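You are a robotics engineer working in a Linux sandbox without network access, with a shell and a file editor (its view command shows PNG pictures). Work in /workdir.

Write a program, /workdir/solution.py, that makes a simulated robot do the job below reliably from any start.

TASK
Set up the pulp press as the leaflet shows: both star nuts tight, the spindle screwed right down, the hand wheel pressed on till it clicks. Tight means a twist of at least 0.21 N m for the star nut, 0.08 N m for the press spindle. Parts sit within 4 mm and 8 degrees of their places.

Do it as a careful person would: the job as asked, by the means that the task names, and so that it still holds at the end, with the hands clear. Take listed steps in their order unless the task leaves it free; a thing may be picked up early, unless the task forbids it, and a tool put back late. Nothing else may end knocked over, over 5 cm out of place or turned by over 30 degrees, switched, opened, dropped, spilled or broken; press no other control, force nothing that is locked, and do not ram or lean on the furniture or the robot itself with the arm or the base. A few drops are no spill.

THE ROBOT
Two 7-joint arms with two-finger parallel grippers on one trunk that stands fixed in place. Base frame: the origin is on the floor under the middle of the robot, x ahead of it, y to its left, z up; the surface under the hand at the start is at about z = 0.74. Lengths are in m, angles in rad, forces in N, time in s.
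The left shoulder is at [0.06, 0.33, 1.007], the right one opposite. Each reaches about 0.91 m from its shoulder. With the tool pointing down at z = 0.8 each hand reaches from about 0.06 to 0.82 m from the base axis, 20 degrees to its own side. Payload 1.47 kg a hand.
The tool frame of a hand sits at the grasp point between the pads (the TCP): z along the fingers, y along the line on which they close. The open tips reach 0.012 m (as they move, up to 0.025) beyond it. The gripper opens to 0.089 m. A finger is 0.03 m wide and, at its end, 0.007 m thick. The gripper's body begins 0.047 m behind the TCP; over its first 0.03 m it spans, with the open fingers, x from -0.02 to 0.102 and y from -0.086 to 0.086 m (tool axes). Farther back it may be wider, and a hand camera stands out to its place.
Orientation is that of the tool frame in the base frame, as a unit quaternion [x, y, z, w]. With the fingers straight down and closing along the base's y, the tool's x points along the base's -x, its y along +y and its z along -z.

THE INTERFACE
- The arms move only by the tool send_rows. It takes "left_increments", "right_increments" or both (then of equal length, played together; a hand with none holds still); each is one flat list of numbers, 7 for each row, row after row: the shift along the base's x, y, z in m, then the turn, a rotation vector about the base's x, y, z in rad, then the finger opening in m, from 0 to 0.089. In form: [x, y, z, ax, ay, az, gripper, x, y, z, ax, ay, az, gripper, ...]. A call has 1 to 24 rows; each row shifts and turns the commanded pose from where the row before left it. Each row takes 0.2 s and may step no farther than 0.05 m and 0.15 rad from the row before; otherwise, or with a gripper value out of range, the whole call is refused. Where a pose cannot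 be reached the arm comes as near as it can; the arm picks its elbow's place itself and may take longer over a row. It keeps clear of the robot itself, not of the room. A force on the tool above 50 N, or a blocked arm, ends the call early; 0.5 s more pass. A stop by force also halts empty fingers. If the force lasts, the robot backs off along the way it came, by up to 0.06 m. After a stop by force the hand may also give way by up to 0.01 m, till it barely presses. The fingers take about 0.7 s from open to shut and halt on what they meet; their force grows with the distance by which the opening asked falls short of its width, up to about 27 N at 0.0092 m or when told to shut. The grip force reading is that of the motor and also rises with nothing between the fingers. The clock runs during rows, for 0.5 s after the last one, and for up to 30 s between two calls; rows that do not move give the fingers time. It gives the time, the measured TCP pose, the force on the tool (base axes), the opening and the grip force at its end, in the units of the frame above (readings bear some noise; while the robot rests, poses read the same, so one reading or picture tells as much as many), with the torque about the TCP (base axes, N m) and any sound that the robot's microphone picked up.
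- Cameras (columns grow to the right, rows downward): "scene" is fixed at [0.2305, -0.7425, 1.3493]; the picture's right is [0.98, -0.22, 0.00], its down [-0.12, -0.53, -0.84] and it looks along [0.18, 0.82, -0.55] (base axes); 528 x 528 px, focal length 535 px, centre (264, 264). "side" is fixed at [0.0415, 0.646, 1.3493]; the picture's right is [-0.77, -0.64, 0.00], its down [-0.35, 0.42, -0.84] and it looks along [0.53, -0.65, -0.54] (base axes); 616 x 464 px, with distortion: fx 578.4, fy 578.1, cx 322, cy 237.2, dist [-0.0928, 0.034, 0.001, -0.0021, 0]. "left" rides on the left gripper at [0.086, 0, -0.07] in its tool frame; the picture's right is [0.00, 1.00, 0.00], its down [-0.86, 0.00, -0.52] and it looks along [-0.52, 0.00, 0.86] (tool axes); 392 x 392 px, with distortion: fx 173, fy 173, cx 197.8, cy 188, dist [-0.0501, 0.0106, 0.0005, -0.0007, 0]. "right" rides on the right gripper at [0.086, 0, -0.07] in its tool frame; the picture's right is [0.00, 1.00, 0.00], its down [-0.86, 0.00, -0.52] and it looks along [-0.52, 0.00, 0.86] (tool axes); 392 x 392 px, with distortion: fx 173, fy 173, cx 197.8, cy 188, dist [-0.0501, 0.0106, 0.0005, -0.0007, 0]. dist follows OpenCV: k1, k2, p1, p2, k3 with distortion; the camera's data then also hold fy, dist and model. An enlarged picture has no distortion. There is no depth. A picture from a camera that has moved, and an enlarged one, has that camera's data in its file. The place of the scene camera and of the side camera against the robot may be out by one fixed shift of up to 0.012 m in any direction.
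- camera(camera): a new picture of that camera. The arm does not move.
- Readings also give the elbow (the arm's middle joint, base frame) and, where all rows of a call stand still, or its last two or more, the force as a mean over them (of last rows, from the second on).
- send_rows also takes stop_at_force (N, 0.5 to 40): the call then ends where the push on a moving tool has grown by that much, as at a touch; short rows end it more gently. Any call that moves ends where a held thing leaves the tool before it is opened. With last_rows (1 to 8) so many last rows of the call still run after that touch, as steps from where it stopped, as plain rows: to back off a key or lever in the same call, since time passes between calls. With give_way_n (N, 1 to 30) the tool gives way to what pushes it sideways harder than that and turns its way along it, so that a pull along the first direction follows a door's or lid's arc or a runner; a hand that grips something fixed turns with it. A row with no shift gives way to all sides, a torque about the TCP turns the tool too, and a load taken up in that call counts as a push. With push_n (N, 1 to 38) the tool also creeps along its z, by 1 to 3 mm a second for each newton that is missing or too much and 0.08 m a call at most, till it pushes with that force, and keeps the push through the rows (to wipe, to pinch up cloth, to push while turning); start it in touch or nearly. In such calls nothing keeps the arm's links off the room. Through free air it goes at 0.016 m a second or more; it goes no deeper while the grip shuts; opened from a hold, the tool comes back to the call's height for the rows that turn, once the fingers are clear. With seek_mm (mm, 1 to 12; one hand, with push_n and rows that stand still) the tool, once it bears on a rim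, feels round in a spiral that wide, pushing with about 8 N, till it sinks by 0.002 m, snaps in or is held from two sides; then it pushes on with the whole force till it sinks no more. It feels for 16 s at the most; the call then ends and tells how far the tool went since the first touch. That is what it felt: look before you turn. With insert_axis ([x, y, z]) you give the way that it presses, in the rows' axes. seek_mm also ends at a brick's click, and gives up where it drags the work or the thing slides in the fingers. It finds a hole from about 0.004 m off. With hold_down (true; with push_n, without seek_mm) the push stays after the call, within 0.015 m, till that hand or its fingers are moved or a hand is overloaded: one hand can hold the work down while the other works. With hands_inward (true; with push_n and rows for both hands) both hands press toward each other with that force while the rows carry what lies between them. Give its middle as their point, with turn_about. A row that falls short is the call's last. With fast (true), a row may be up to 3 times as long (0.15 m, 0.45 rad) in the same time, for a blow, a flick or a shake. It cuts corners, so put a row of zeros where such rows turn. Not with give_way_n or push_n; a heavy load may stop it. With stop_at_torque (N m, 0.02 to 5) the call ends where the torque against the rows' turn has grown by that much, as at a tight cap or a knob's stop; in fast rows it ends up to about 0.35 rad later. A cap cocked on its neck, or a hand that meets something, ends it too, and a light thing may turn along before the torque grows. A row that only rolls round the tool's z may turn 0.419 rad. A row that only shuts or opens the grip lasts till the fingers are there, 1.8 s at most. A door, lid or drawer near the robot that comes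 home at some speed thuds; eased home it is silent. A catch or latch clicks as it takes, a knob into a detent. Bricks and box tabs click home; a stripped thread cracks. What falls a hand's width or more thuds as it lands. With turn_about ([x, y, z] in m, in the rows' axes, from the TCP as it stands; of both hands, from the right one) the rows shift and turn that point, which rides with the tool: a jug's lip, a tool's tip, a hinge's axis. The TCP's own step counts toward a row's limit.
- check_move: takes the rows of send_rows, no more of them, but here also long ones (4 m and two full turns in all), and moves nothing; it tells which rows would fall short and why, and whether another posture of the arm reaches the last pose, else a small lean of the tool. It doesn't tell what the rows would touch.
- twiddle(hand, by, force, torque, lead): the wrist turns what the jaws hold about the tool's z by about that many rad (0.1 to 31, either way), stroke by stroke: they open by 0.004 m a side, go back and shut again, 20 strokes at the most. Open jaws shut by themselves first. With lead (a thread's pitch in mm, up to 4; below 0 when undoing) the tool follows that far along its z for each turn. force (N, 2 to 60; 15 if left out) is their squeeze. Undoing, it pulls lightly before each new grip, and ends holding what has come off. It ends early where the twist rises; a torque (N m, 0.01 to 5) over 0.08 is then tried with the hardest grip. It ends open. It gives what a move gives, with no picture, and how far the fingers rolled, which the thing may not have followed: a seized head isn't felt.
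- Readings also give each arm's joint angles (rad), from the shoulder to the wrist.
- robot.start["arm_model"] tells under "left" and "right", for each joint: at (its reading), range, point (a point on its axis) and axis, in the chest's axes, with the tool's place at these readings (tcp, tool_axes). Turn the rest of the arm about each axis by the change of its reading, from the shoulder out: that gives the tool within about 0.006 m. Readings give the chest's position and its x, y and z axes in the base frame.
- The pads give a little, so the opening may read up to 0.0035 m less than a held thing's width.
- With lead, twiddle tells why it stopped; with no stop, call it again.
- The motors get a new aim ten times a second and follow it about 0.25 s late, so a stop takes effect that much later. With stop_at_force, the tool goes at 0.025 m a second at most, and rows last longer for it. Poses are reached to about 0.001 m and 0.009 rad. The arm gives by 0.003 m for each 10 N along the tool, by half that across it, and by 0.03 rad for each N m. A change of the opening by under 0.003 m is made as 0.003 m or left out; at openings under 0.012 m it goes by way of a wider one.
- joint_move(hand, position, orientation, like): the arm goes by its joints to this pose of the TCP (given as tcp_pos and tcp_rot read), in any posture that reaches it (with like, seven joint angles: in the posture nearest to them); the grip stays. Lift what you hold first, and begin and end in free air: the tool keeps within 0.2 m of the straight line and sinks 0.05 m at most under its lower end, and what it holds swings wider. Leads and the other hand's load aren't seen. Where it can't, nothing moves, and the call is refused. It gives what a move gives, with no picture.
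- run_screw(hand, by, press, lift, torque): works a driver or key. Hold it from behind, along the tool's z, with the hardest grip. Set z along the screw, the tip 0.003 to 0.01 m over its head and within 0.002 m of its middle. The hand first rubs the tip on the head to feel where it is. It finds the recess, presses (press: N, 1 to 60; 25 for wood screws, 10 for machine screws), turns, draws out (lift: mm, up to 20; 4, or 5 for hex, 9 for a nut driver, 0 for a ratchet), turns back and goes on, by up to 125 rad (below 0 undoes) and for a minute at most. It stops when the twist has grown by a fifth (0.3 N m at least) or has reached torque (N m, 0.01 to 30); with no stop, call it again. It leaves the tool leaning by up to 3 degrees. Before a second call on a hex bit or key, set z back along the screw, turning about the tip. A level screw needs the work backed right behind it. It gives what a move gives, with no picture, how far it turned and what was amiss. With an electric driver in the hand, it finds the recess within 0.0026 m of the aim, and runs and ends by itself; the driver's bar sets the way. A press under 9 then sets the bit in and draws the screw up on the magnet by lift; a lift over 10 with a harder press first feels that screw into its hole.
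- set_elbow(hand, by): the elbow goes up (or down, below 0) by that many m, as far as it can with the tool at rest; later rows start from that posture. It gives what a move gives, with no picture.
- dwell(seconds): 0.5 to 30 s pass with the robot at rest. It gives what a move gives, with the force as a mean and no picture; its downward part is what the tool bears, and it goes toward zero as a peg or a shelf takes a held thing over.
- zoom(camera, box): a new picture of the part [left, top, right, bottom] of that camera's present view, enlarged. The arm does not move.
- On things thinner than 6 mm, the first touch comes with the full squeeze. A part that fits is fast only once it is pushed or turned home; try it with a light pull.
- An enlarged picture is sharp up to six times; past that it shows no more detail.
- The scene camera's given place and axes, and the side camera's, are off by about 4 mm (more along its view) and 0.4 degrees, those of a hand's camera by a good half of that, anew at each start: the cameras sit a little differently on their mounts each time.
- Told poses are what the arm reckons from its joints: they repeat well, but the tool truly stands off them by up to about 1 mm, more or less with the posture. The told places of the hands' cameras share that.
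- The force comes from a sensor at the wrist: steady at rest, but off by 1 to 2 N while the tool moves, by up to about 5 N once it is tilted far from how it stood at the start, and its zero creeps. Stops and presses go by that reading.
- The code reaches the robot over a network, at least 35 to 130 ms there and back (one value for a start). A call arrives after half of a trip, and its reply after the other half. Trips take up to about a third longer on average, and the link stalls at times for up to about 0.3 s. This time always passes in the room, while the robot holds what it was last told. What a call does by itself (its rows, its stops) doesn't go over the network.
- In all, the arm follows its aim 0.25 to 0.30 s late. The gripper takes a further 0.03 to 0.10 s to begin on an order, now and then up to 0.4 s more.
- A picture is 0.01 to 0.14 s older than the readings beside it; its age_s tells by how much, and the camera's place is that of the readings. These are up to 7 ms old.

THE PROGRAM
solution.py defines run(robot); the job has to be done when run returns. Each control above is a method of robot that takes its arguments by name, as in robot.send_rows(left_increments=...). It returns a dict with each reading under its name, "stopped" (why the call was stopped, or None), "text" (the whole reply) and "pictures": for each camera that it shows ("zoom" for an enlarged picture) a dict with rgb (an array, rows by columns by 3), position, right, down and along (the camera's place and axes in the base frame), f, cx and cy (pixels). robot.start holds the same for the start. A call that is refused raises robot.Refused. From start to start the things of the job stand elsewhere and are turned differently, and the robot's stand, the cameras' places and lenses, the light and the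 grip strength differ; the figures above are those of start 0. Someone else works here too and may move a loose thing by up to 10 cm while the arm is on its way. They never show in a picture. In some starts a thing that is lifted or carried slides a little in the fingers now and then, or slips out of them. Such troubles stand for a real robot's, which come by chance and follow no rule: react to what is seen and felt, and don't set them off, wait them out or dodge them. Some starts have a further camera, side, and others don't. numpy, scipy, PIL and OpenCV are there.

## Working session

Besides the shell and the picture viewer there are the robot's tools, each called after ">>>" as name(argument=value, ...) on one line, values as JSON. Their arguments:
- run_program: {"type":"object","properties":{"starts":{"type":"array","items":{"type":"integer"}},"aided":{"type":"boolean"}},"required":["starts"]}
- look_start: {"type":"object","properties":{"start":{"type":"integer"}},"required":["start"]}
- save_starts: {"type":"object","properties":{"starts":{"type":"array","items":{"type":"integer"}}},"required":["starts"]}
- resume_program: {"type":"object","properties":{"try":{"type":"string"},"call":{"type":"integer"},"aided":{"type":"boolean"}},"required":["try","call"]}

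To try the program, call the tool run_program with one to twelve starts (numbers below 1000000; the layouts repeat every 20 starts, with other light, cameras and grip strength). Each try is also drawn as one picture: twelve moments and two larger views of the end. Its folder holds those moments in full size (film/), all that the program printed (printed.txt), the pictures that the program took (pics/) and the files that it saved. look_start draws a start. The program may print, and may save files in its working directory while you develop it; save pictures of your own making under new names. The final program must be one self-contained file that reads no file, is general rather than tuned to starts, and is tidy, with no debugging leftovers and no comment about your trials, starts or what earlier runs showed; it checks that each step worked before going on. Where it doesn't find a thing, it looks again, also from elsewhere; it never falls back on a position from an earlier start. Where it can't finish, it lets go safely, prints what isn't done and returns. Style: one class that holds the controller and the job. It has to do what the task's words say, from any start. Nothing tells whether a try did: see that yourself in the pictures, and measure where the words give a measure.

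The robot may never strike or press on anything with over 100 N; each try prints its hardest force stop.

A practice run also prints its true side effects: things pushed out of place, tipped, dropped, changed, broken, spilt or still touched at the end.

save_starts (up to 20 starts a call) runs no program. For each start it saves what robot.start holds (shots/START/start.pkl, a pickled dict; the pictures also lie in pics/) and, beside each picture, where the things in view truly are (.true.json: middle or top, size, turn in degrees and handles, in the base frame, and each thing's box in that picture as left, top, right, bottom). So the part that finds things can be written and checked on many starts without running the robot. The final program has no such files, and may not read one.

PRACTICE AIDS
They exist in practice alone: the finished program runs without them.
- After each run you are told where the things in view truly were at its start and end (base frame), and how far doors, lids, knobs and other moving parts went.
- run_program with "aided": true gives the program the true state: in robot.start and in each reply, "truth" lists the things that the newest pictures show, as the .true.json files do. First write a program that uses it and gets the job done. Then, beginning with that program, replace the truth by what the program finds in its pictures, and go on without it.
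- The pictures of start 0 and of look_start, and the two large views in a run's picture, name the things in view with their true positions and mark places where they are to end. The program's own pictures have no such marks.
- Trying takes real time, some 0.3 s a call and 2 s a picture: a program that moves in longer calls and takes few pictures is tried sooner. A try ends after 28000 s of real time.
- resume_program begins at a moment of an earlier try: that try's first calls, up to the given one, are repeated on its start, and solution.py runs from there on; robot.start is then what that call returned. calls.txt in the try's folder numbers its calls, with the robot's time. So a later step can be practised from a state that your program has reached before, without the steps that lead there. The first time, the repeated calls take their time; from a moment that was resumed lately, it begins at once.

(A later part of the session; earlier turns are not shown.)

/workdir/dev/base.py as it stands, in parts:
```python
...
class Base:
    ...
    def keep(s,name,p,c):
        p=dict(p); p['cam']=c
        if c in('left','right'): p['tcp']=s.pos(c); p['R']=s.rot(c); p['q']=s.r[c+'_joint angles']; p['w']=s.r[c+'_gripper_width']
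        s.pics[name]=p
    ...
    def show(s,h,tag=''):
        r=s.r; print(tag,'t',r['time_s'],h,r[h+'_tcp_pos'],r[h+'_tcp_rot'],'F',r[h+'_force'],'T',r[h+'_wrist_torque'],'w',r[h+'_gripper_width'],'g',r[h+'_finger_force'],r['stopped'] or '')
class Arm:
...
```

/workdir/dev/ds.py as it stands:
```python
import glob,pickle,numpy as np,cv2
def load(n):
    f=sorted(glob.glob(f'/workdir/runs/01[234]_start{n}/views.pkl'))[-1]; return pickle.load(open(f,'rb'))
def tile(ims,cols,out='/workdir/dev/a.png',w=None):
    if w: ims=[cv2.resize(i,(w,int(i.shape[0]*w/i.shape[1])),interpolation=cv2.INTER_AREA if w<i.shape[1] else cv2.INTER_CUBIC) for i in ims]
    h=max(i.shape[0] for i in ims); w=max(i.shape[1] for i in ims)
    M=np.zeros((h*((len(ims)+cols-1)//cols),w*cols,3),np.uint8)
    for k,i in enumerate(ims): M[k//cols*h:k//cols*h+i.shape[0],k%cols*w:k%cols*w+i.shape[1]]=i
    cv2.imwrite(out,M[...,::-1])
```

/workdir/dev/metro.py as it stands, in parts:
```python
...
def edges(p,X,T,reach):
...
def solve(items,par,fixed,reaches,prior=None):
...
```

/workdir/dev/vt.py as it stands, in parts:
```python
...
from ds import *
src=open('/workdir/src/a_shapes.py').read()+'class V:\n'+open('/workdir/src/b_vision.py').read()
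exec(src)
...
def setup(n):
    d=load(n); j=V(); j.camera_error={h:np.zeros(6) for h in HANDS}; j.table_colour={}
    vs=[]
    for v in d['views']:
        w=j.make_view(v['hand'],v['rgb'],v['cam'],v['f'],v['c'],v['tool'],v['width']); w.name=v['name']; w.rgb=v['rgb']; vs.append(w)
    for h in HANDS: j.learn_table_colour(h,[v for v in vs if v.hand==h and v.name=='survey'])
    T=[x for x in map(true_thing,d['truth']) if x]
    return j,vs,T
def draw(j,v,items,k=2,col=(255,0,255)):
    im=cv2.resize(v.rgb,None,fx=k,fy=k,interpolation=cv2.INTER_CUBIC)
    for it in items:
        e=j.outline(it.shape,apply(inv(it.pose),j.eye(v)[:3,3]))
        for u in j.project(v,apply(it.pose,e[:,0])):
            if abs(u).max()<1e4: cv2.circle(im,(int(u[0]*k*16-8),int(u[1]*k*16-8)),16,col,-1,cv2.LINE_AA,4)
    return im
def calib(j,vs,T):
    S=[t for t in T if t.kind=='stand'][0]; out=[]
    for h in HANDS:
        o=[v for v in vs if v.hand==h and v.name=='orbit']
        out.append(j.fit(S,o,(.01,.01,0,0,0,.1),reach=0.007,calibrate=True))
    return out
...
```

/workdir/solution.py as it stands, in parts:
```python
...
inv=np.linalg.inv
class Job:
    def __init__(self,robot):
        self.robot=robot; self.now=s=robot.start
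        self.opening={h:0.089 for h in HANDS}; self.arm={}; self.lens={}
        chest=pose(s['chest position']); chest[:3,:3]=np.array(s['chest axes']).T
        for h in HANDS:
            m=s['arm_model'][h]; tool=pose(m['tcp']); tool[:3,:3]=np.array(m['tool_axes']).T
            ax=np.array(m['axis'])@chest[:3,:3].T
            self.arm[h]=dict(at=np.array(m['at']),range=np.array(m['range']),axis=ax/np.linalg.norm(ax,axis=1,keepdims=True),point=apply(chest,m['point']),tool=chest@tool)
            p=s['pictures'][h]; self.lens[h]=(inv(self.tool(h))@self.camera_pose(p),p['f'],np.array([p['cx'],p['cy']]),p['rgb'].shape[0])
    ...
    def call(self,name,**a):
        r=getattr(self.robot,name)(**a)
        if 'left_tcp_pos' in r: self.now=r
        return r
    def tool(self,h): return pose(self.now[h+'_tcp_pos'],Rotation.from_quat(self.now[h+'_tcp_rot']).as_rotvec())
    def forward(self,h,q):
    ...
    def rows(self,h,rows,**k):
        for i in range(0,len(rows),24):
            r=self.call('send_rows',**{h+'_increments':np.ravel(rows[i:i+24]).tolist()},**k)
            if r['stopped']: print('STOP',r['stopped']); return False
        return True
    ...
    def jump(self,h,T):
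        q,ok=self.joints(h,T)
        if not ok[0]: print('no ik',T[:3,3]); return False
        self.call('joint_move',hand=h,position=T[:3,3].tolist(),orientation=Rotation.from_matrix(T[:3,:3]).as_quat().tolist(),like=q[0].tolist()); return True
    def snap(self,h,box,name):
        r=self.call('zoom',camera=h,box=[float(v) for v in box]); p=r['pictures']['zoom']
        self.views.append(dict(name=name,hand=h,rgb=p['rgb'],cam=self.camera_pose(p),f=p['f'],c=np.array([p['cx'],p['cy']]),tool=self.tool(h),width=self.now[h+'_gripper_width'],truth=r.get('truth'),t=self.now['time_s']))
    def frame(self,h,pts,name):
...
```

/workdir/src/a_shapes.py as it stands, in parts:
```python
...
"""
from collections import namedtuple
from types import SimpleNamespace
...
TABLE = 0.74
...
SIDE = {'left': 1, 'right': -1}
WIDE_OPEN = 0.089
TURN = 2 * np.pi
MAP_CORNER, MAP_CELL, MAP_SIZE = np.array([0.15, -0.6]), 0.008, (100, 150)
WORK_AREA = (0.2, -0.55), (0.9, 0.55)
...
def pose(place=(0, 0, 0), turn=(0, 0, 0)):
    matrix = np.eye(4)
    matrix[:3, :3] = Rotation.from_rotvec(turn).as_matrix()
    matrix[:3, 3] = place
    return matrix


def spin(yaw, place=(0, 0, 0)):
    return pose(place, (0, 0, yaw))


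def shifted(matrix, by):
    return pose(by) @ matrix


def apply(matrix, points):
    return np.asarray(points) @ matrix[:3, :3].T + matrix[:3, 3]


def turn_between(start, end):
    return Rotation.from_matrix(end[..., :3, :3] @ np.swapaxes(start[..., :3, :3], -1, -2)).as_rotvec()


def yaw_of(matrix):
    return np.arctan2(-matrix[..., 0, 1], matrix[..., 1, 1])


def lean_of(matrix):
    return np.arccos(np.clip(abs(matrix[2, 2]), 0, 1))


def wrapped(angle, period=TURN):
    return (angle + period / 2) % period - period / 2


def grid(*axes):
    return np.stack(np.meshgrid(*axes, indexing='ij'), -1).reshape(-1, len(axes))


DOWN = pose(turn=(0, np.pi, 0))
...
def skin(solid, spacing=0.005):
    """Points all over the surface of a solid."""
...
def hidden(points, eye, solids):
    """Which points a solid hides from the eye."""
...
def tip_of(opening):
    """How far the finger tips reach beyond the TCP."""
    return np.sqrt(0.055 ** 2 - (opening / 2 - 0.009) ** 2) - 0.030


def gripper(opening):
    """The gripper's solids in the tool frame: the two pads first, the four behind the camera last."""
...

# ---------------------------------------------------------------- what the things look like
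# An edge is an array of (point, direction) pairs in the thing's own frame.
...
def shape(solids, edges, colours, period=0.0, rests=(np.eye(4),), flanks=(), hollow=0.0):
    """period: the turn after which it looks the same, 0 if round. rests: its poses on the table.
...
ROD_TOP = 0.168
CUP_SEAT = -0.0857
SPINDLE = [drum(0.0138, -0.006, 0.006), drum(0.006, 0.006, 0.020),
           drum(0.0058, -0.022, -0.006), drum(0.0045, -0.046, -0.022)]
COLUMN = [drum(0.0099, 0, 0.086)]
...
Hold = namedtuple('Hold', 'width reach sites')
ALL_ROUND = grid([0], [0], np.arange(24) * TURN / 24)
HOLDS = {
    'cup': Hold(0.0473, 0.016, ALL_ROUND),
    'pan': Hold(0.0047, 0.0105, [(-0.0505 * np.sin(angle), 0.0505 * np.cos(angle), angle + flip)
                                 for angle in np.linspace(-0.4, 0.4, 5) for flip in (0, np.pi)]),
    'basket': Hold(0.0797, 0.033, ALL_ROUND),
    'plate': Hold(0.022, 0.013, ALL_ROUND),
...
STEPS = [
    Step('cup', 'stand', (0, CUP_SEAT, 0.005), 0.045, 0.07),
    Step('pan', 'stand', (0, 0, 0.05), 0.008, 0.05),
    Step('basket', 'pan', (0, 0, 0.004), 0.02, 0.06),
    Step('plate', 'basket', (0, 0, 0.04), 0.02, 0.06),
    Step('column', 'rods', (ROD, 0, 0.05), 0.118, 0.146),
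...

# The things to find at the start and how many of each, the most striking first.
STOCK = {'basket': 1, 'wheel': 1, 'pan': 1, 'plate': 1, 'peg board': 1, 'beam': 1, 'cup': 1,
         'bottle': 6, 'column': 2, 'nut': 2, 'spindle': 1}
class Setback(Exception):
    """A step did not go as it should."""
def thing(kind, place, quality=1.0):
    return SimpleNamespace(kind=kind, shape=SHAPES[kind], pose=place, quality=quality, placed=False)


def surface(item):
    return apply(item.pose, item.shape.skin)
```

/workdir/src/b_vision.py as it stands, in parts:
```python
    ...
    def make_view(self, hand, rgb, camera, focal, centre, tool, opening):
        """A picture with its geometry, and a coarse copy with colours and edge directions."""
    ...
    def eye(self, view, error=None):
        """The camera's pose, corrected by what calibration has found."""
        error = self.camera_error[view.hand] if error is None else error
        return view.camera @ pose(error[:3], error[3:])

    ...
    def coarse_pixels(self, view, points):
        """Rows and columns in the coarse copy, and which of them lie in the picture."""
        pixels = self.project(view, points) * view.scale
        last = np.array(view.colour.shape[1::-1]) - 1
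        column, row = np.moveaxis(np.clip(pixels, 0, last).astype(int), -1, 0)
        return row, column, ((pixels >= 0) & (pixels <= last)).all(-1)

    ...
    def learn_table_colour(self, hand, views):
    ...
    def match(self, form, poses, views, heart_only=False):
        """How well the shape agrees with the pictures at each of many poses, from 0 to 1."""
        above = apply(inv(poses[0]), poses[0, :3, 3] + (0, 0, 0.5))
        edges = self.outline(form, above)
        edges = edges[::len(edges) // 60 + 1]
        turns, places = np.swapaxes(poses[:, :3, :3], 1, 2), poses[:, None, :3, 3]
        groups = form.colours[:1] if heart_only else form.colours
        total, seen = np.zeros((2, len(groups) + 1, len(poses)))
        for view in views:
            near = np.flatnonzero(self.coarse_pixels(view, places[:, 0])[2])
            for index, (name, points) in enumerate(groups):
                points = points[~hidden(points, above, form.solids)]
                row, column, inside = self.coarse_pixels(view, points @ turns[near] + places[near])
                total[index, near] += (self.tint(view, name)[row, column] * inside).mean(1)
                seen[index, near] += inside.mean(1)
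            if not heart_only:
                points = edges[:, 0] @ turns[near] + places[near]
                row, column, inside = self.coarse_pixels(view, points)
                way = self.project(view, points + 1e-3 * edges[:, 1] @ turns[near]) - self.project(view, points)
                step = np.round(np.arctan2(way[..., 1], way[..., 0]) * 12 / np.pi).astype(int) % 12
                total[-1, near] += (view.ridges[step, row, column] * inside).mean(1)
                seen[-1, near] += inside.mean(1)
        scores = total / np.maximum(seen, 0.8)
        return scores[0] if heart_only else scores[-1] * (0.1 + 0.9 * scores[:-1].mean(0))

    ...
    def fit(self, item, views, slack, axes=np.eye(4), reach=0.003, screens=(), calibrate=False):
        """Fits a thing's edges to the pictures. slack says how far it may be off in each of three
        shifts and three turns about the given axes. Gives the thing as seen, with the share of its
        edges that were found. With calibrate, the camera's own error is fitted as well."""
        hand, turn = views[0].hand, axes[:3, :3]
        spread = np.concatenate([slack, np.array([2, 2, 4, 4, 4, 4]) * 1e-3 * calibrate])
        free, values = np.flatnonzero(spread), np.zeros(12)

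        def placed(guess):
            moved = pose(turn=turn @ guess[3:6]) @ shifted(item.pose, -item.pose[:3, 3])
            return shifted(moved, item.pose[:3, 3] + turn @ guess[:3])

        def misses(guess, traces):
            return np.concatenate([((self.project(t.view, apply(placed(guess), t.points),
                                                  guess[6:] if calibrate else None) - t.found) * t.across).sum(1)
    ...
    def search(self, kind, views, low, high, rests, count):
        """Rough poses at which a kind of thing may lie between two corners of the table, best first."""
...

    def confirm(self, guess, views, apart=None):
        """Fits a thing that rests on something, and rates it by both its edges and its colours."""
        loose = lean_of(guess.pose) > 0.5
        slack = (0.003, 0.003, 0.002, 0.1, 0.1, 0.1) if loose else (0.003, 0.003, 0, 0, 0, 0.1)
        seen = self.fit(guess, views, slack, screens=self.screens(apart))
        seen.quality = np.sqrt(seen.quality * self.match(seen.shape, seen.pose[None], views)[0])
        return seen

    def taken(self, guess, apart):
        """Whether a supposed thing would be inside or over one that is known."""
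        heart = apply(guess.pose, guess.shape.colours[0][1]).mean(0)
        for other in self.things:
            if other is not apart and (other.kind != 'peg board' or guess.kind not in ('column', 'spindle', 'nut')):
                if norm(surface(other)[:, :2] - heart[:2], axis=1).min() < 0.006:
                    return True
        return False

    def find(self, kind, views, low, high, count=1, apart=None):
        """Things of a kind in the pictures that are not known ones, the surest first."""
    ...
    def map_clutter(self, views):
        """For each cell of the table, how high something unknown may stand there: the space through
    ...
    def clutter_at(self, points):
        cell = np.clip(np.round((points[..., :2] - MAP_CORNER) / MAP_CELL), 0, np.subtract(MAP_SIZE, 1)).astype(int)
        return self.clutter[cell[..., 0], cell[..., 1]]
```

```bash
cd /workdir/dev; sleep 30; cat o1.txt; ls *.pkl; cat > t11.py <<'E'
from vt import *
ims=[]
for n in map(int,sys.argv[1].split(',')):
    j,vs,T=setup(n); calib(j,vs,T); print(j.camera_error,j.table_colour)
    ims+=[draw(j,v,T,1) for v in vs if v.name in('survey','orbit') and v.hand=='right']
tile(ims,4,w=420)
E
python t11.py 17,11
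```

```text
0 spindle q 0.61 err [ 1.9 -0.6 -0.4] tilt 90.0 93.0 0.7546
1 spindle q 0.56 err [ 0.8 -0.4  0. ] tilt 77.0 77.0 0.755
2 spindle q 0.67 err [-1.7 -0.2  0. ] tilt 0.0 0.0 0.796
3 spindle q 0.73 err [-0.5 -0.6  0. ] tilt 0.0 0.0 0.796
4 spindle q 0.78 err [0.2 1.8 0. ] tilt 0.0 0.0 0.796
5 spindle q 0.57 err [-1.1  1.1  1.7] tilt 80.2 77.0 0.7559
6 spindle q 0.66 err [ 1.2 -0.8  0.7] tilt 78.6 77.0 0.7652
7 spindle q 0.66 err [ 0.1 -0.1  0.7] tilt 79.8 77.0 0.755
8 spindle q 0.71 err [-0.3 -0.8  0.8] tilt 93.9 93.0 0.7549
9 spindle q 0.71 err [ 0.6 -0.6  0. ] tilt 0.0 0.0 0.796
basket 1.4 74/25 71/25 76/28 78/27 62/25 69/0 77/0 67/26 72/0 72/0
wheel 1.6 73/31 77/22 66/0 84/24 85/0 76/31 73/0 81/33 75/21 67/22
pan 3.1 73/37 72/39 75/42 82/26 83/33 69/39 72/42 73/39 81/38 82/48
plate 2.1 67/42 68/42 73/39 84/37 69/39 80/47 84/32 72/43 76/42 74/41
peg board 4.7 66/38 64/33 54/36 57/30 64/38 71/31 56/33 68/37 59/30 63/36
beam 3.3 68/32 71/32 55/31 67/30 71/30 76/31 82/36 77/34 77/39 70/32
cup 2.9 57/49 54/46 67/43 64/38 65/41 64/47 67/42 58/53 66/46 61/55
bottle 3.8 66/73 77/56 70/54 71/58 63/55 81/57 80/57 80/58 71/59 66/57
column 5.4 70/47 70/49 65/43 79/34 80/46 78/54 71/41 81/48 83/51 78/56
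nut 3.1 60/33 60/41 61/34 64/33 68/61 75/38 78/37 66/40 70/29 69/36
spindle 10.6 57/41 100(0)/45 62/44 100(0)/41 74/0 48/36 66/0 55/0 60/43 66/0
cal.pkl
e0.pkl
qL.pkl
worlds0.pkl
worlds1.pkl
{'left': array([ 0.0001,  0.0007,  0.0023, -0.004 , -0.0011, -0.0004]), 'right': array([ 0.    , -0.0003,  0.0006, -0.0021, -0.001 , -0.0002])} {'left': array([-0.1508,  0.0246,  4.8211], dtype=float32), 'right': array([-0.1622,  0.0874,  4.8775], dtype=float32)}
{'left': array([ 0.0015, -0.001 ,  0.001 , -0.0006, -0.0033, -0.0029]), 'right': array([-0.0009,  0.0008,  0.0035, -0.0107,  0.0025,  0.0017])} {'left': array([-0.1927,  0.0483,  4.4008], dtype=float32), 'right': array([-0.2182,  0.1309,  4.5448], dtype=float32)}
```

View /workdir/dev/a.png

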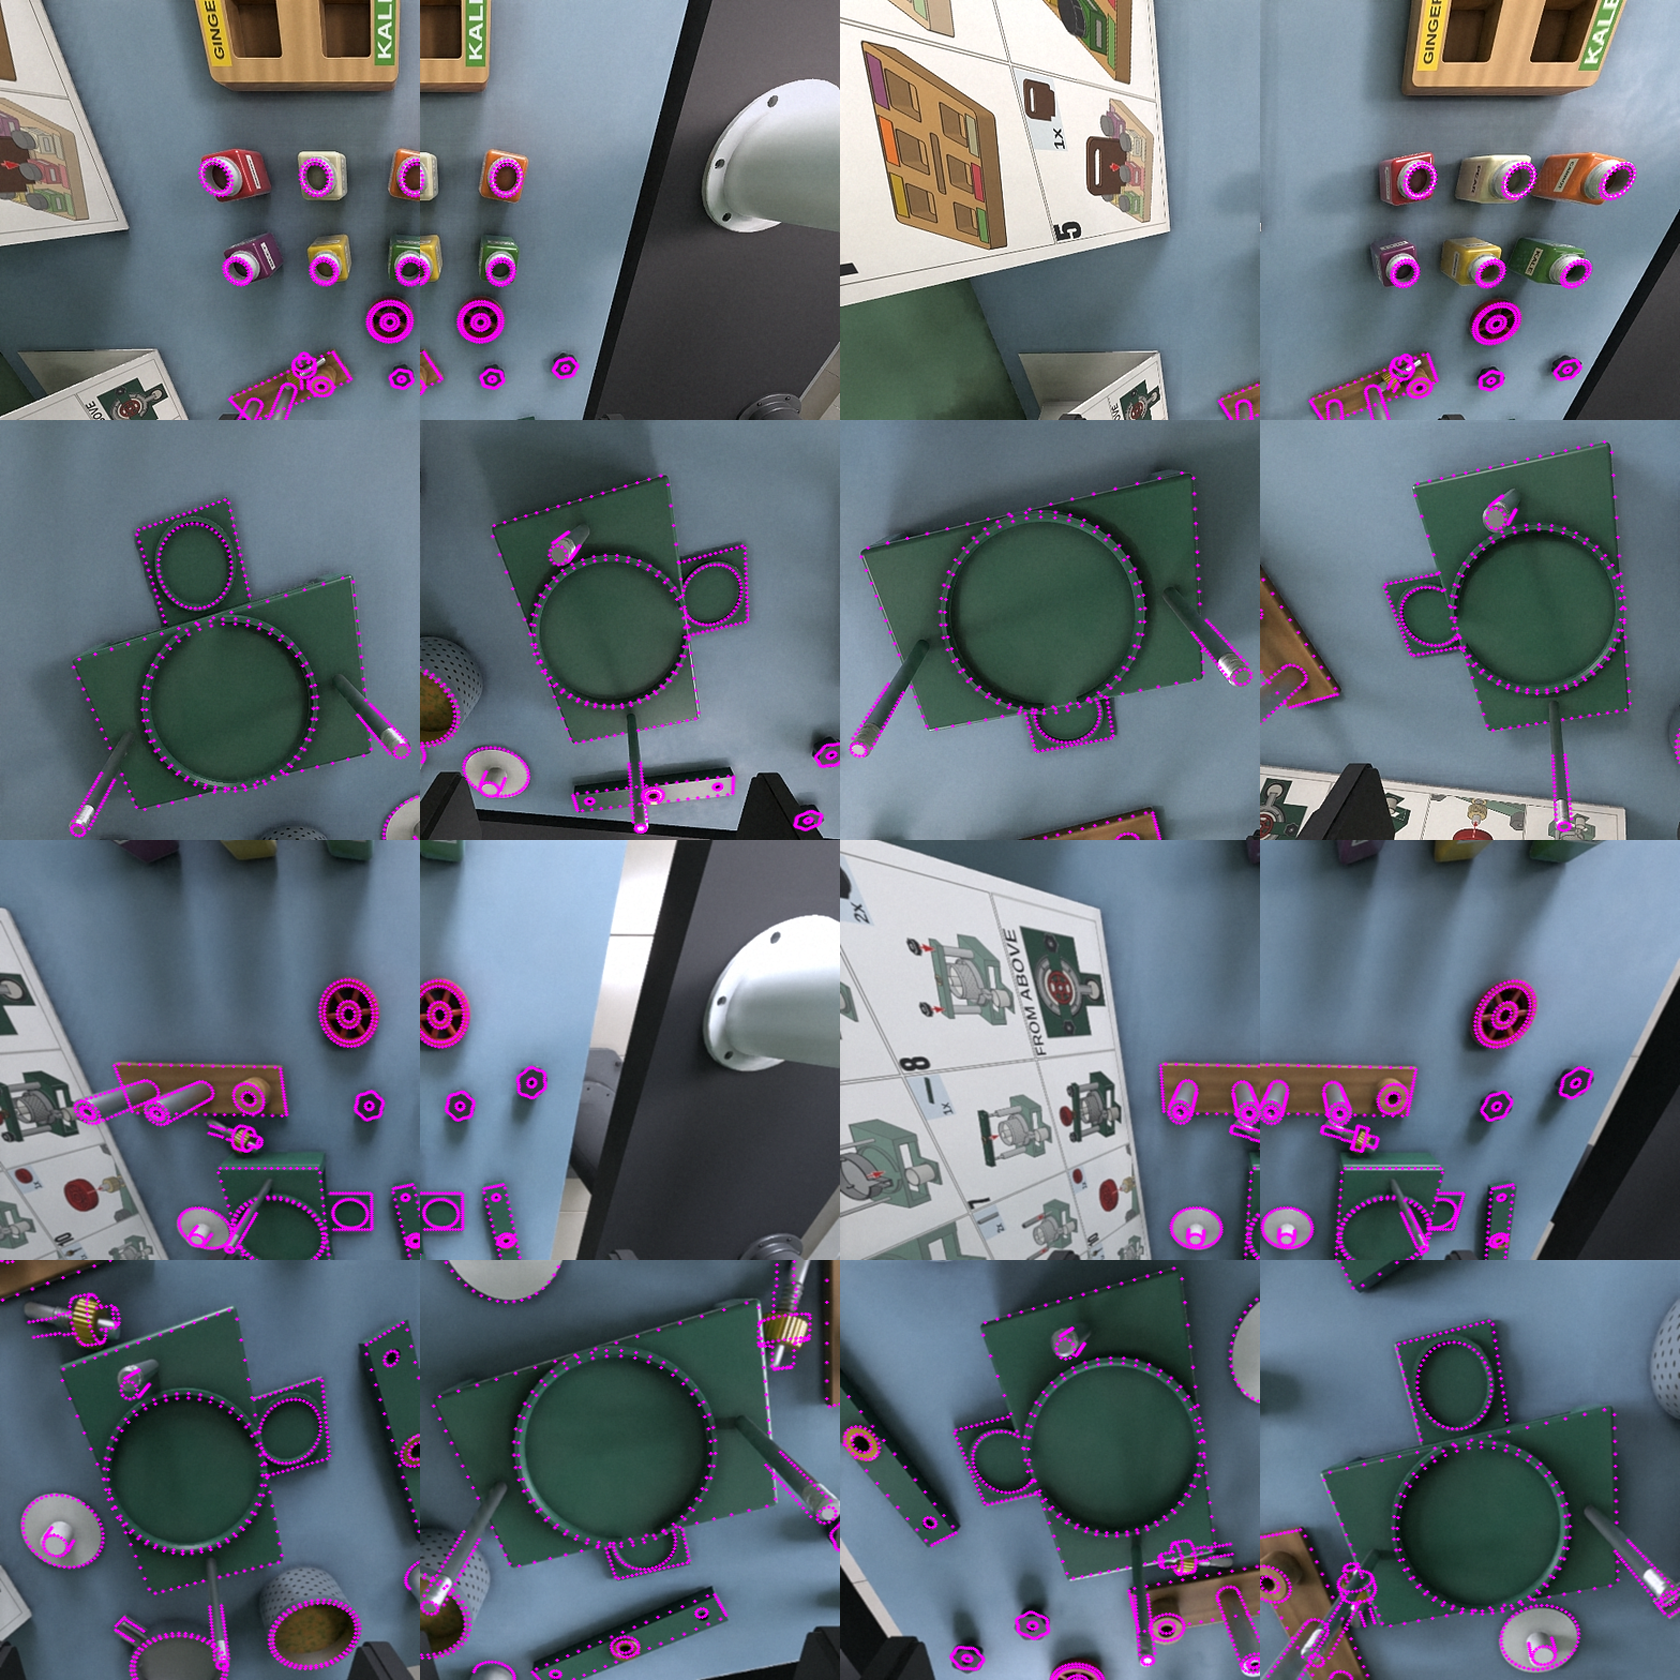

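```bash
cd /workdir; cat > src/b0_head.py <<'E'


class PressJob:
    """The controller of both arms and the job that they do."""

    def __init__(self, robot):
        self.robot = robot
        self.now = start = robot.start
        self.opening = dict.fromkeys(HANDS, WIDE_OPEN)
        self.camera_error = {hand: np.zeros(6) for hand in HANDS}
        self.table_colour = {}
        self.clutter = np.zeros(MAP_SIZE)
        self.things = []
        self.ghosts = []
        self.shunned = []
        self.parked = set()
        self.load = None
        self.arm, self.optics = {}, {}
        chest = pose(start['chest position'])
        chest[:3, :3] = np.transpose(start['chest axes'])
        for hand in HANDS:
            model, picture = start['arm_model'][hand], start['pictures'][hand]
            tool = pose(model['tcp'])
            tool[:3, :3] = np.transpose(model['tool_axes'])
            axes = np.array(model['axis']) @ chest[:3, :3].T
            limits = np.array(model['range']) + np.outer([0.1, 0.1, 0.1, 0.1, 0.2, 0.1, 0.25], [1, -1])
            limits[3, 0] = 0.65
            self.arm[hand] = SimpleNamespace(at=np.array(model['at']), limits=limits, tool=chest @ tool,
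                                             axes=axes / norm(axes, axis=1, keepdims=True),
                                             points=apply(chest, model['point']))
            self.optics[hand] = SimpleNamespace(mount=inv(self.tool(hand)) @ self.camera_pose(picture),
                                                focal=picture['f'], size=min(picture['rgb'].shape[:2]),
                                                centre=np.array([picture['cx'], picture['cy']]))

E
cat > src/c_arm.py <<'E'
    # ------------------------------------------------------------ moving

    def call(self, control, **arguments):
        try:
            reply = getattr(self.robot, control)(**arguments)
        except self.robot.Refused as refusal:
            raise Setback(f'{control} was refused: {refusal}') from None
        if 'left_tcp_pos' in reply:
            self.now = reply
        return reply

    def tool(self, hand):
        return pose(self.now[hand + '_tcp_pos'], Rotation.from_quat(self.now[hand + '_tcp_rot']).as_rotvec())

    def width(self, hand):
        return self.now[hand + '_gripper_width']

    def forward(self, hand, angles):
        """The tool's poses and Jacobians for rows of joint angles."""
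        arm = self.arm[hand]
        chain = np.tile(np.eye(4), (len(angles), 1, 1))
        axes, points = [], []
        for axis, point, change in zip(arm.axes, arm.points, (angles - arm.at).T):
            axes.append(chain[:, :3, :3] @ axis)
            points.append(chain[:, :3, :3] @ point + chain[:, :3, 3])
            link = np.tile(np.eye(4), (len(angles), 1, 1))
            link[:, :3, :3] = Rotation.from_rotvec(np.outer(change, axis)).as_matrix()
            link[:, :3, 3] = point - link[:, :3, :3] @ point
            chain = chain @ link
        chain = chain @ arm.tool
        axes, levers = np.stack(axes, 1), chain[:, None, :3, 3] - np.stack(points, 1)
        return chain, np.concatenate([np.cross(axes, levers), axes], 2).transpose(0, 2, 1)

    def joints(self, hand, goals):
        """Joint angles for tool poses with the elbow up, and how far each set stays inside the limits."""
        goals, arm = np.reshape(goals, (-1, 4, 4)), self.arm[hand]
        wrist = goals[:, :3, 3] - 0.25 * goals[:, :3, 2] - arm.points[0]
        bearing, sense = np.arctan2(wrist[:, 1], wrist[:, 0]), arm.axes[0, 2]
        angles = np.tile([0, 0.1, 0, 1.9, 0, 1.2, 0], (len(goals), 1))
        angles[:, 0], angles[:, 6] = sense * bearing, sense * (bearing - yaw_of(goals)) - np.pi
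        for _ in range(30):
            tools, slopes = self.forward(hand, angles)
            slopes[:, :, 2] = 0
            miss = np.hstack([(goals - tools)[:, :3, 3], turn_between(tools, goals)])
            if np.abs(miss).max() < 1e-4:
                break
            across = slopes.transpose(0, 2, 1)
            step = (across @ np.linalg.solve(slopes @ across + 1e-4 * np.eye(6), miss[..., None]))[..., 0]
            angles += step * np.minimum(1, 0.4 / (np.abs(step).max(1, keepdims=True) + 1e-9))
        angles[:, 4::2] = wrapped(angles[:, 4::2])
        margin = np.minimum(angles - arm.limits[:, 0], arm.limits[:, 1] - angles).min(1)
        return angles, np.where(np.abs(miss).max(1) < 1e-3, margin, -1)

    def send(self, hand, rows, **options):
        """Plays rows, and tells why they were stopped, if they were."""
        for first in range(0, len(rows), 24):
            increments = {hand + '_increments': np.ravel(rows[first:first + 24]).tolist()}
            stopped = self.call('send_rows', **increments, **options)['stopped']
            if stopped:
                return stopped
        return None

    def rows_through(self, hand, path, step=0.04, turn=0.14):
        rows = []
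        for start, end in zip(path, path[1:]):
            shift, twist = (end - start)[:3, 3], turn_between(start, end)
            count = int(max(norm(shift) / step, norm(twist) / turn)) + 1
            rows += [[*shift / count, *twist / count, self.opening[hand]]] * count
        return rows

    def glide(self, hand, goal, step=0.04, **options):
        return self.send(hand, self.rows_through(hand, [self.tool(hand), goal], step), **options)

    def arrived(self, hand, goal, stopped):
        tool = self.tool(hand)
        if stopped or norm((tool - goal)[:3, 3]) > 0.008 or norm(turn_between(tool, goal)) > 0.06:
            raise Setback(f'the {hand} hand did not get there ({stopped or "out of reach"})')

    def move(self, hand, goal, step=0.04, exact=False, **options):
        """Goes in a straight line; with exact, makes up for what it fell short."""
        self.arrived(hand, goal, self.glide(hand, goal, step, **options))
        if exact:
            self.arrived(hand, goal, self.glide(hand, goal))

    def jump(self, hand, goal):
        angles, margin = self.joints(hand, goal)
        if margin[0] < -0.05:
            raise Setback(f'the {hand} hand cannot reach {goal[:3, 3].round(2)}')
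        reply = self.call('joint_move', hand=hand, position=goal[:3, 3].tolist(), like=angles[0].tolist(),
                          orientation=Rotation.from_matrix(goal[:3, :3]).as_quat().tolist())
        self.arrived(hand, goal, reply['stopped'])

    def grip(self, hand, opening):
        self.opening[hand] = min(opening, WIDE_OPEN)
        self.send(hand, [[0, 0, 0, 0, 0, 0, self.opening[hand]]])

    def raised(self, tools, load=np.zeros((0, 3)), spare=0.0):
        """Tool poses lifted till the hand, and a load given by its points, pass over everything."""
        top = max([TABLE + ROD_TOP] + [surface(item)[:, 2].max() for item in self.things if item.placed])
        lowest = (tools[..., 2, :3] @ np.vstack([HAND_POINTS, load]).T).min(-1) + tools[..., 2, 3]
        lifted = tools.copy()
        lifted[..., 2, 3] += np.maximum(top + 0.02 + spare - lowest, 0)
        return lifted

    def rise(self, hand):
        """Takes the empty hand up to where it can travel, drawing it in where it must."""
        goal = self.raised(self.tool(hand), spare=0.035)
        inward = (self.arm[hand].points[0] - goal[:3, 3]) * (1, 1, 0)
        if goal[2, 3] - self.tool(hand)[2, 3] > 0.004:
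            ways = np.array([shifted(goal, share * inward) for share in (0, 0.02, 0.05, 0.1)])
            self.glide(hand, ways[(self.joints(hand, ways)[1] > -0.1).argmax()])

    def park(self, hand):
        if hand not in self.parked:
            self.rise(hand)
            self.jump(hand, spin(np.pi, (0.25, 0.46 * SIDE[hand], 1.05)) @ DOWN)
            self.parked.add(hand)

    def travel(self, hand, goal, opening=WIDE_OPEN):
        """Brings the empty hand to a pose from above, with the other one out of the way."""
        self.park(HANDS[1 - HANDS.index(hand)])
        self.parked.discard(hand)
        self.rise(hand)
        ways = np.array([self.raised(goal, spare=spare) for spare in (0.035, 0.02, 0)])
        self.jump(hand, ways[(self.joints(hand, ways)[1] > 0).argmax()])
        self.opening[hand] = min(opening, WIDE_OPEN)
        self.move(hand, goal, exact=True)

    def carry(self, hand, goal, load):
        """Brings a load to a pose from above, along the way that the joints would take."""
        start, end = self.raised(np.array([self.tool(hand), goal]), load)
        self.move(hand, start, 0.025)
        angles = self.joints(hand, [start, end])[0]
        path = self.forward(hand, np.linspace(*angles, int(np.abs(np.diff(angles, axis=0)).max() / 0.09) + 2))[0]
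        path = [self.tool(hand), *self.raised(path[1:-1], load), end]
        stopped = self.send(hand, self.rows_through(hand, path))
        if not stopped and np.abs(self.now[hand + '_joint angles'] - angles[1]).max() > 0.35:
            self.jump(hand, end)
        self.arrived(hand, end, stopped)
        self.move(hand, goal, 0.025, exact=True)

    # ------------------------------------------------------------ planning

    def clearance(self, tools, solids, points):
        """How near the given solids of the hand come to the points, at each tool pose."""
        middles, halves = (np.array([solid[index] for solid in solids]) for index in (0, 1))
        gaps = np.full(len(tools), 0.03)
        for index, tool in enumerate(tools):
            local = (points - tool[:3, 3]) @ tool[:3, :3]
            local = local[((local > (middles - halves).min(0) - 0.03) & (local < (middles + halves).max(0) + 0.03)).all(1)]
            if len(local):
                outside = np.maximum(np.abs(local[:, None] - middles) - halves, 0)
                gaps[index] = min(0.03, np.sqrt((outside ** 2).sum(2).min()))
        return gaps

    def strain(self, hand, tools, opening, others, lifts):
        """What speaks against each tool pose; infinite where it cannot be. lifts: the same poses, raised."""
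        margin = self.joints(hand, np.concatenate([tools, lifts]))[1].reshape(2, -1).min(0)
        lowest = (tools[:, 2, :3] @ HAND_POINTS[HAND_POINTS[:, 2] < -0.04].T).min(1) + tools[:, 2, 3]
        able = (margin > 0) & (lowest > TABLE + 0.008)
        cost = np.full(len(tools), np.inf)
        if able.any():
            tools, solids = tools[able], gripper(opening)
            near = others[norm(others - tools[0, :3, 3], axis=1) < 0.4]
            gap = np.minimum(self.clearance(tools, solids[:4], near), self.clearance(tools, solids[4:], near) - 0.002)
            points = HAND_POINTS @ np.swapaxes(tools[:, :3, :3], 1, 2) + tools[:, None, :3, 3]
            height = points[..., 2] - TABLE
            crowding = ((self.clutter_at(points) > height) * np.exp(-height / 0.07)).mean(1)
            shunned = sum(3 * (norm(turn_between(tools, tool), axis=1) < 0.3) for side, tool in self.shunned
                          if side == hand and norm((tool - tools[0])[:3, 3]) < 0.05)
            cost[able] = (np.where(gap > 0.001, 6 * np.exp(-gap / 0.003), np.inf) + 40 * crowding + shunned
                          + 4 * np.arccos(np.clip(-tools[:, 2, 2], -1, 1)) ** 2 + np.exp(-margin[able] / 0.15))
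        return cost

    def obstacles(self, *apart):
        return np.concatenate([surface(item) for item in self.things if not any(item is own for own in apart)])

    @staticmethod
    def pinch(point, yaw, tilt, width, depth=0.0, roll=0.0):
        """A tool pose, tilted about the closing line, whose pads reach that far beyond a point."""
        aside = np.clip(0.012 * np.sin(tilt), -0.006, 0.006)
        tool = spin(yaw, point) @ pose(turn=(roll, 0, 0)) @ pose(turn=(0, tilt, 0)) @ DOWN
        return tool @ pose((aside, 0, depth - tip_of(width)))

    def upright_grasps(self, item, tilts=TILTS):
        hold = HOLDS[item.kind]
        return np.array([item.pose @ self.pinch((x, y, hold.reach + 0.009 * abs(np.sin(tilt))), yaw, tilt, hold.width)
                         for tilt in tilts for x, y, yaw in hold.sites])

    def crosswise_grasps(self, item, along, width, radius):
        """Grasps across a lying thing, at a point along its axis."""
        axis, point = item.pose[:3, 2], apply(item.pose, (0, 0, along))
        yaw = np.arctan2(axis[1], axis[0])
        tools = []
        for flip, tilt, roll in grid([0, np.pi], np.linspace(-0.8, 0.8, 9), [0, -0.2, 0.2]):
            room = radius - 0.002 - 0.009 * abs(np.sin(tilt)) - (width / 2 + 0.007) * abs(roll)
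            if room > 0.003:
                tools.append(self.pinch(point, yaw + flip, tilt, width, min(room / np.cos(tilt), 0.01), roll))
        return np.array(tools)

    def grasps(self, item):
        """Tool poses at which a part can be taken for fitting it."""
        width = HOLDS[item.kind].width
        if lean_of(item.pose) < 0.5:
            return self.upright_grasps(item)
        return self.crosswise_grasps(item, 0 if item.kind == 'spindle' else 0.07, width, width / 2)

    def lengthwise_grasps(self, item):
        """Grasps of a lying spindle by its two ends."""
        tip, stub = apply(item.pose, [(0, 0, -0.046), (0, 0, 0.02)])
        yaw = np.arctan2(*(stub - tip)[1::-1]) + np.pi / 2
        point = (*(tip + stub)[:2] / 2, max(min(tip[2], stub[2]) - 0.003, TABLE + 0.002))
        return np.array([self.pinch(point, yaw + flip, tilt, SPINDLE_LENGTH, -0.009 * abs(np.sin(tilt)))
                         @ pose((aside, 0, 0))
                         for flip, tilt, aside in grid([0, np.pi], [0, -0.2, 0.2, -0.4, 0.4], [0, -0.005, 0.005])])

    def plan(self, item, grasps, width, seats, sight):
        """The cheapest way to take a part by one of the grasps and to bring it to one of the seats."""
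        others, own = self.obstacles(item), surface(item)
        body = self.clearance(grasps, gripper(WIDE_OPEN)[6:], own) > 0.003
        loads = [apply(inv(grasp), own[::5]) for grasp in grasps]
        lifts = np.array([self.raised(grasp, load) for grasp, load in zip(grasps, loads)])
        picks = []
        for hand in HANDS:
            for play, price in ((0.016, 0), (0.008, 1)):
                opening = min(width + play, WIDE_OPEN)
                costs = self.strain(hand, grasps, opening, others, lifts) + price
                picks += [(cost, index, hand, opening) for index, cost in enumerate(costs)
                          if np.isfinite(cost) and body[index]]
        best, judged = None, {}
        for cost, index, hand, opening in sorted(picks):
            if best and cost >= best.cost:
                break
            tools = seats @ inv(item.pose) @ grasps[index]
            sameness = hand, np.sort(tools[:, :3, 2:].round(4), axis=0).tobytes(), np.sort(tools[:, 0, 0].round(3)).tobytes()
            if sameness in judged:
                continue
            above = self.raised(shifted(tools, (0, 0, sight)), loads[index])
            costs = judged[sameness] = self.strain(hand, tools, min(width + 0.01, WIDE_OPEN), others, above)
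            if np.isfinite(costs.min()) and (not best or cost + costs.min() < best.cost):
                best = SimpleNamespace(cost=cost + costs.min(), hand=hand, opening=opening, width=width,
                                       held=inv(grasps[index]) @ item.pose, seat=seats[costs.argmin()])
        return best

    def free_seats(self, item):
        """Poses of a lying part at the most open spot of the table."""
        cells = grid(np.arange(0.3, 0.66, 0.01), np.arange(-0.4, 0.4, 0.01))
        busy = np.vstack([self.obstacles(item)[:, :2], np.argwhere(self.clutter > 0) * MAP_CELL + MAP_CORNER])
        room = np.minimum(cKDTree(busy).query(cells)[0], 0.075) - 0.05 * norm(cells - item.pose[:2, 3], axis=1)
        middle = surface(item).mean(0) * (1, 1, 0) + (0, 0, surface(item)[:, 2].min())
        return np.array([spin(yaw, (*cells[room.argmax()], TABLE)) @ shifted(item.pose, -middle)
                         for yaw in np.arange(24) * TURN / 24])

    def plan_strokes(self, item, travel):
        """The hand, and its poses along the longest arc over which it can turn a part clockwise."""
        others, hold, best = self.obstacles(item), HOLDS[item.kind], None
        yaws = -np.arange(72) * TURN / 72
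        for tilt in (0, 0.12, -0.12, 0.24, -0.24, 0.36, -0.36):
            point = item.pose[:3, 3] + (0, 0, hold.reach + 0.009 * abs(np.sin(tilt)))
            tools = np.array([self.pinch(point, yaw, tilt, hold.width) for yaw in yaws])
            for hand in HANDS:
                cost = self.strain(hand, shifted(tools, (0, 0, -travel)), hold.width + 0.012, others, self.raised(tools))
                for first in np.flatnonzero((cost < 3) & ~(np.roll(cost, 1) < 3)):
                    count = min((np.roll(cost, -first) < 3).argmin(), 37 if tilt else 62)
                    worth = count * (0.5 if tilt else 1) - 20 * abs(tilt)
                    if count > 10 and (not best or worth > best[0]):
                        best = worth, hand, np.roll(tools, -first, axis=0)[:count]
            if best and best[0] > 20:
                break
        if not best:
            raise Setback(f'there is no room to turn the {item.kind}')
        return best[1:]

E
cat > src/d_job.py <<'E'
    # ------------------------------------------------------------ looking about

    @staticmethod
    def camera_pose(picture):
        matrix = pose(picture['position'])
        matrix[:3, :3] = np.column_stack([picture['right'], picture['down'], picture['along']])
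        return matrix

    def snap(self, hand, box):
        picture = self.call('zoom', camera=hand, box=[float(edge) for edge in box])['pictures']['zoom']
        return self.make_view(hand, picture['rgb'], self.camera_pose(picture), picture['f'],
                              (picture['cx'], picture['cy']), self.tool(hand), self.width(hand))

    def look(self, hand, points, border=0.01):
        """An enlarged picture that takes in the points."""
        optics = self.optics[hand]
        local = apply(inv(self.tool(hand) @ optics.mount), points)
        depth = np.maximum(local[:, 2:], 0.02)
        pixels = optics.centre + optics.focal * local[:, :2] / depth
        low = np.clip((pixels - optics.focal * border / depth).min(0), 0, optics.size)
        high = np.clip((pixels + optics.focal * border / depth).max(0), 0, optics.size)
        half = np.clip((high - low).max() / 2, optics.size / 12, optics.size / 2)
        middle = np.clip((low + high) / 2, half, optics.size - half)
        return self.snap(hand, [*middle - half, *middle + half])

    def lookout(self, hand, point, roll, height):
        """An upright tool pose as nearly over a point as the arm comes, with the wrist rolled so far."""
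        shoulder = self.arm[hand].points[0, :2]
        away = point[:2] - shoulder
        place = shoulder + away * np.clip(norm(away), 0.26, 0.63) / norm(away)
        return spin(np.arctan2(away[1], away[0]) + np.pi + roll, (*place, height)) @ DOWN

    def nearer_hand(self, point):
        return 'left' if point[1] > 0 else 'right'

    def survey(self, hand, shift=0.0):
        """Pictures of the hand's half of the table."""
        views, size = [], self.optics[hand].size
        for x, y in ((0.36, 0.30), (0.56, 0.30), (0.58, 0.10), (0.40, 0.08)):
            self.travel(hand, spin(-SIDE[hand] * np.pi / 2, (x + shift, SIDE[hand] * (y + shift), 1.04)) @ DOWN)
            views += [self.snap(hand, np.array(box) * size) for box in ((0, 0, 0.56, 0.56), (0.44, 0, 1, 0.56))]
        self.learn_table_colour(hand, views)
        return views

    def calibrate(self, hand, stand):
        """Looks at the stand from all round, to learn how the camera sits and where the stand is."""
        views = []
        for roll, height in ((-2.4, 1.0), (-0.8, 0.97), (0.8, 1.0), (2.4, 0.97)):
            self.travel(hand, self.lookout(hand, stand.pose[:3, 3], roll, height))
            views.append(self.look(hand, surface(stand)))
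        trials = []
        for along, nod in grid([0, -0.004, 0.004], [0, -0.005, 0.005]):
            self.camera_error[hand] = np.array([0, 0, along, nod, 0, 0])
            seen = self.fit(stand, views, (0.01, 0.01, 0, 0, 0, 0.1), reach=0.004, calibrate=True)
            trials.append((seen.quality, seen.pose, self.camera_error[hand]))
        quality, stand.pose, self.camera_error[hand] = max(trials, key=lambda trial: trial[0])
        if quality < 0.45:
            raise Setback('the stand is not where it seemed to be')
        return views

    def take_stock(self, shift):
        """Finds the stand, the parts and all else that stands on the table."""
        views = self.survey('right', shift) + self.survey('left', shift)
        self.things = []
        self.things = self.find('stand', views, *WORK_AREA)
        if not self.things:
            raise Setback('the stand is not to be seen')
        for hand in HANDS:
            views += self.calibrate(hand, self.things[0])
        for kind, count in STOCK.items():
            self.things += [item for item in self.find(kind, views, *WORK_AREA, count) if item.quality > 0.4]
        self.map_clutter(views)

    def search_table(self, kind, shift):
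        """Goes over the whole table again for a part that is missing."""
        for side in HANDS if kind in ('cup', 'pan', 'basket', 'plate') else HANDS[::-1]:
            found = self.find(kind, self.survey(side, shift), *WORK_AREA)
            if found and found[0].quality > 0.4:
                self.things += found
                return found[0]
        raise Setback(f'the {kind} is not to be seen')

    def recheck(self, item, views, span):
        """Brings a loose part's pose up to date if the pictures show it within that span."""
        middle = item.pose[:2, 3]
        seen = self.find(item.kind, views, middle - span, middle + span, apart=item)
        seen = max(seen + [self.confirm(item, views, item)], key=lambda other: other.quality)
        if seen.quality > 0.5:
            item.pose = seen.pose
        return seen.quality > 0.5

    def inspect(self, item):
        """Looks closely at a loose part from two sides, and round about it if it has gone."""
        for span in (0.02, 0.13, 0.02):
            middle = item.pose[:3, 3]
            hand, views = self.nearer_hand(middle), []
            for roll in (-1.4, 1.4):
                self.travel(hand, self.lookout(hand, middle, roll, 0.97 + 0.4 * span))
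                views.append(self.look(hand, surface(item), span))
            if self.recheck(item, views, span):
                if span < 0.1:
                    return
            elif span > 0.1:
                break
        self.ghosts.append(item)
        self.things = [other for other in self.things if other is not item]
        raise Setback(f'the {item.kind} is not where it seemed to be')

    def host(self, step):
        """The thing that a part goes onto."""
        if step.host == 'rods':
            return thing('rods', self.things[0].pose)
        return next(item for item in self.things if item.kind == step.host and (item.placed or item is self.things[0]))

    @staticmethod
    def seat_on(host, step):
        return spin(yaw_of(host.pose), host.pose[:3, 3]) @ pose(step.seat)

    # ------------------------------------------------------------ taking and setting down

    def check_hold(self, plan):
        if abs(self.width(plan.hand) - plan.width) > 0.0035:
            self.load = None
            raise Setback(f'the {plan.hand} hand does not hold the part')

    def pick(self, item, plan):
        """Takes a part as planned, after a last look at it, and lifts it clear."""
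        hand, believed = plan.hand, item.pose
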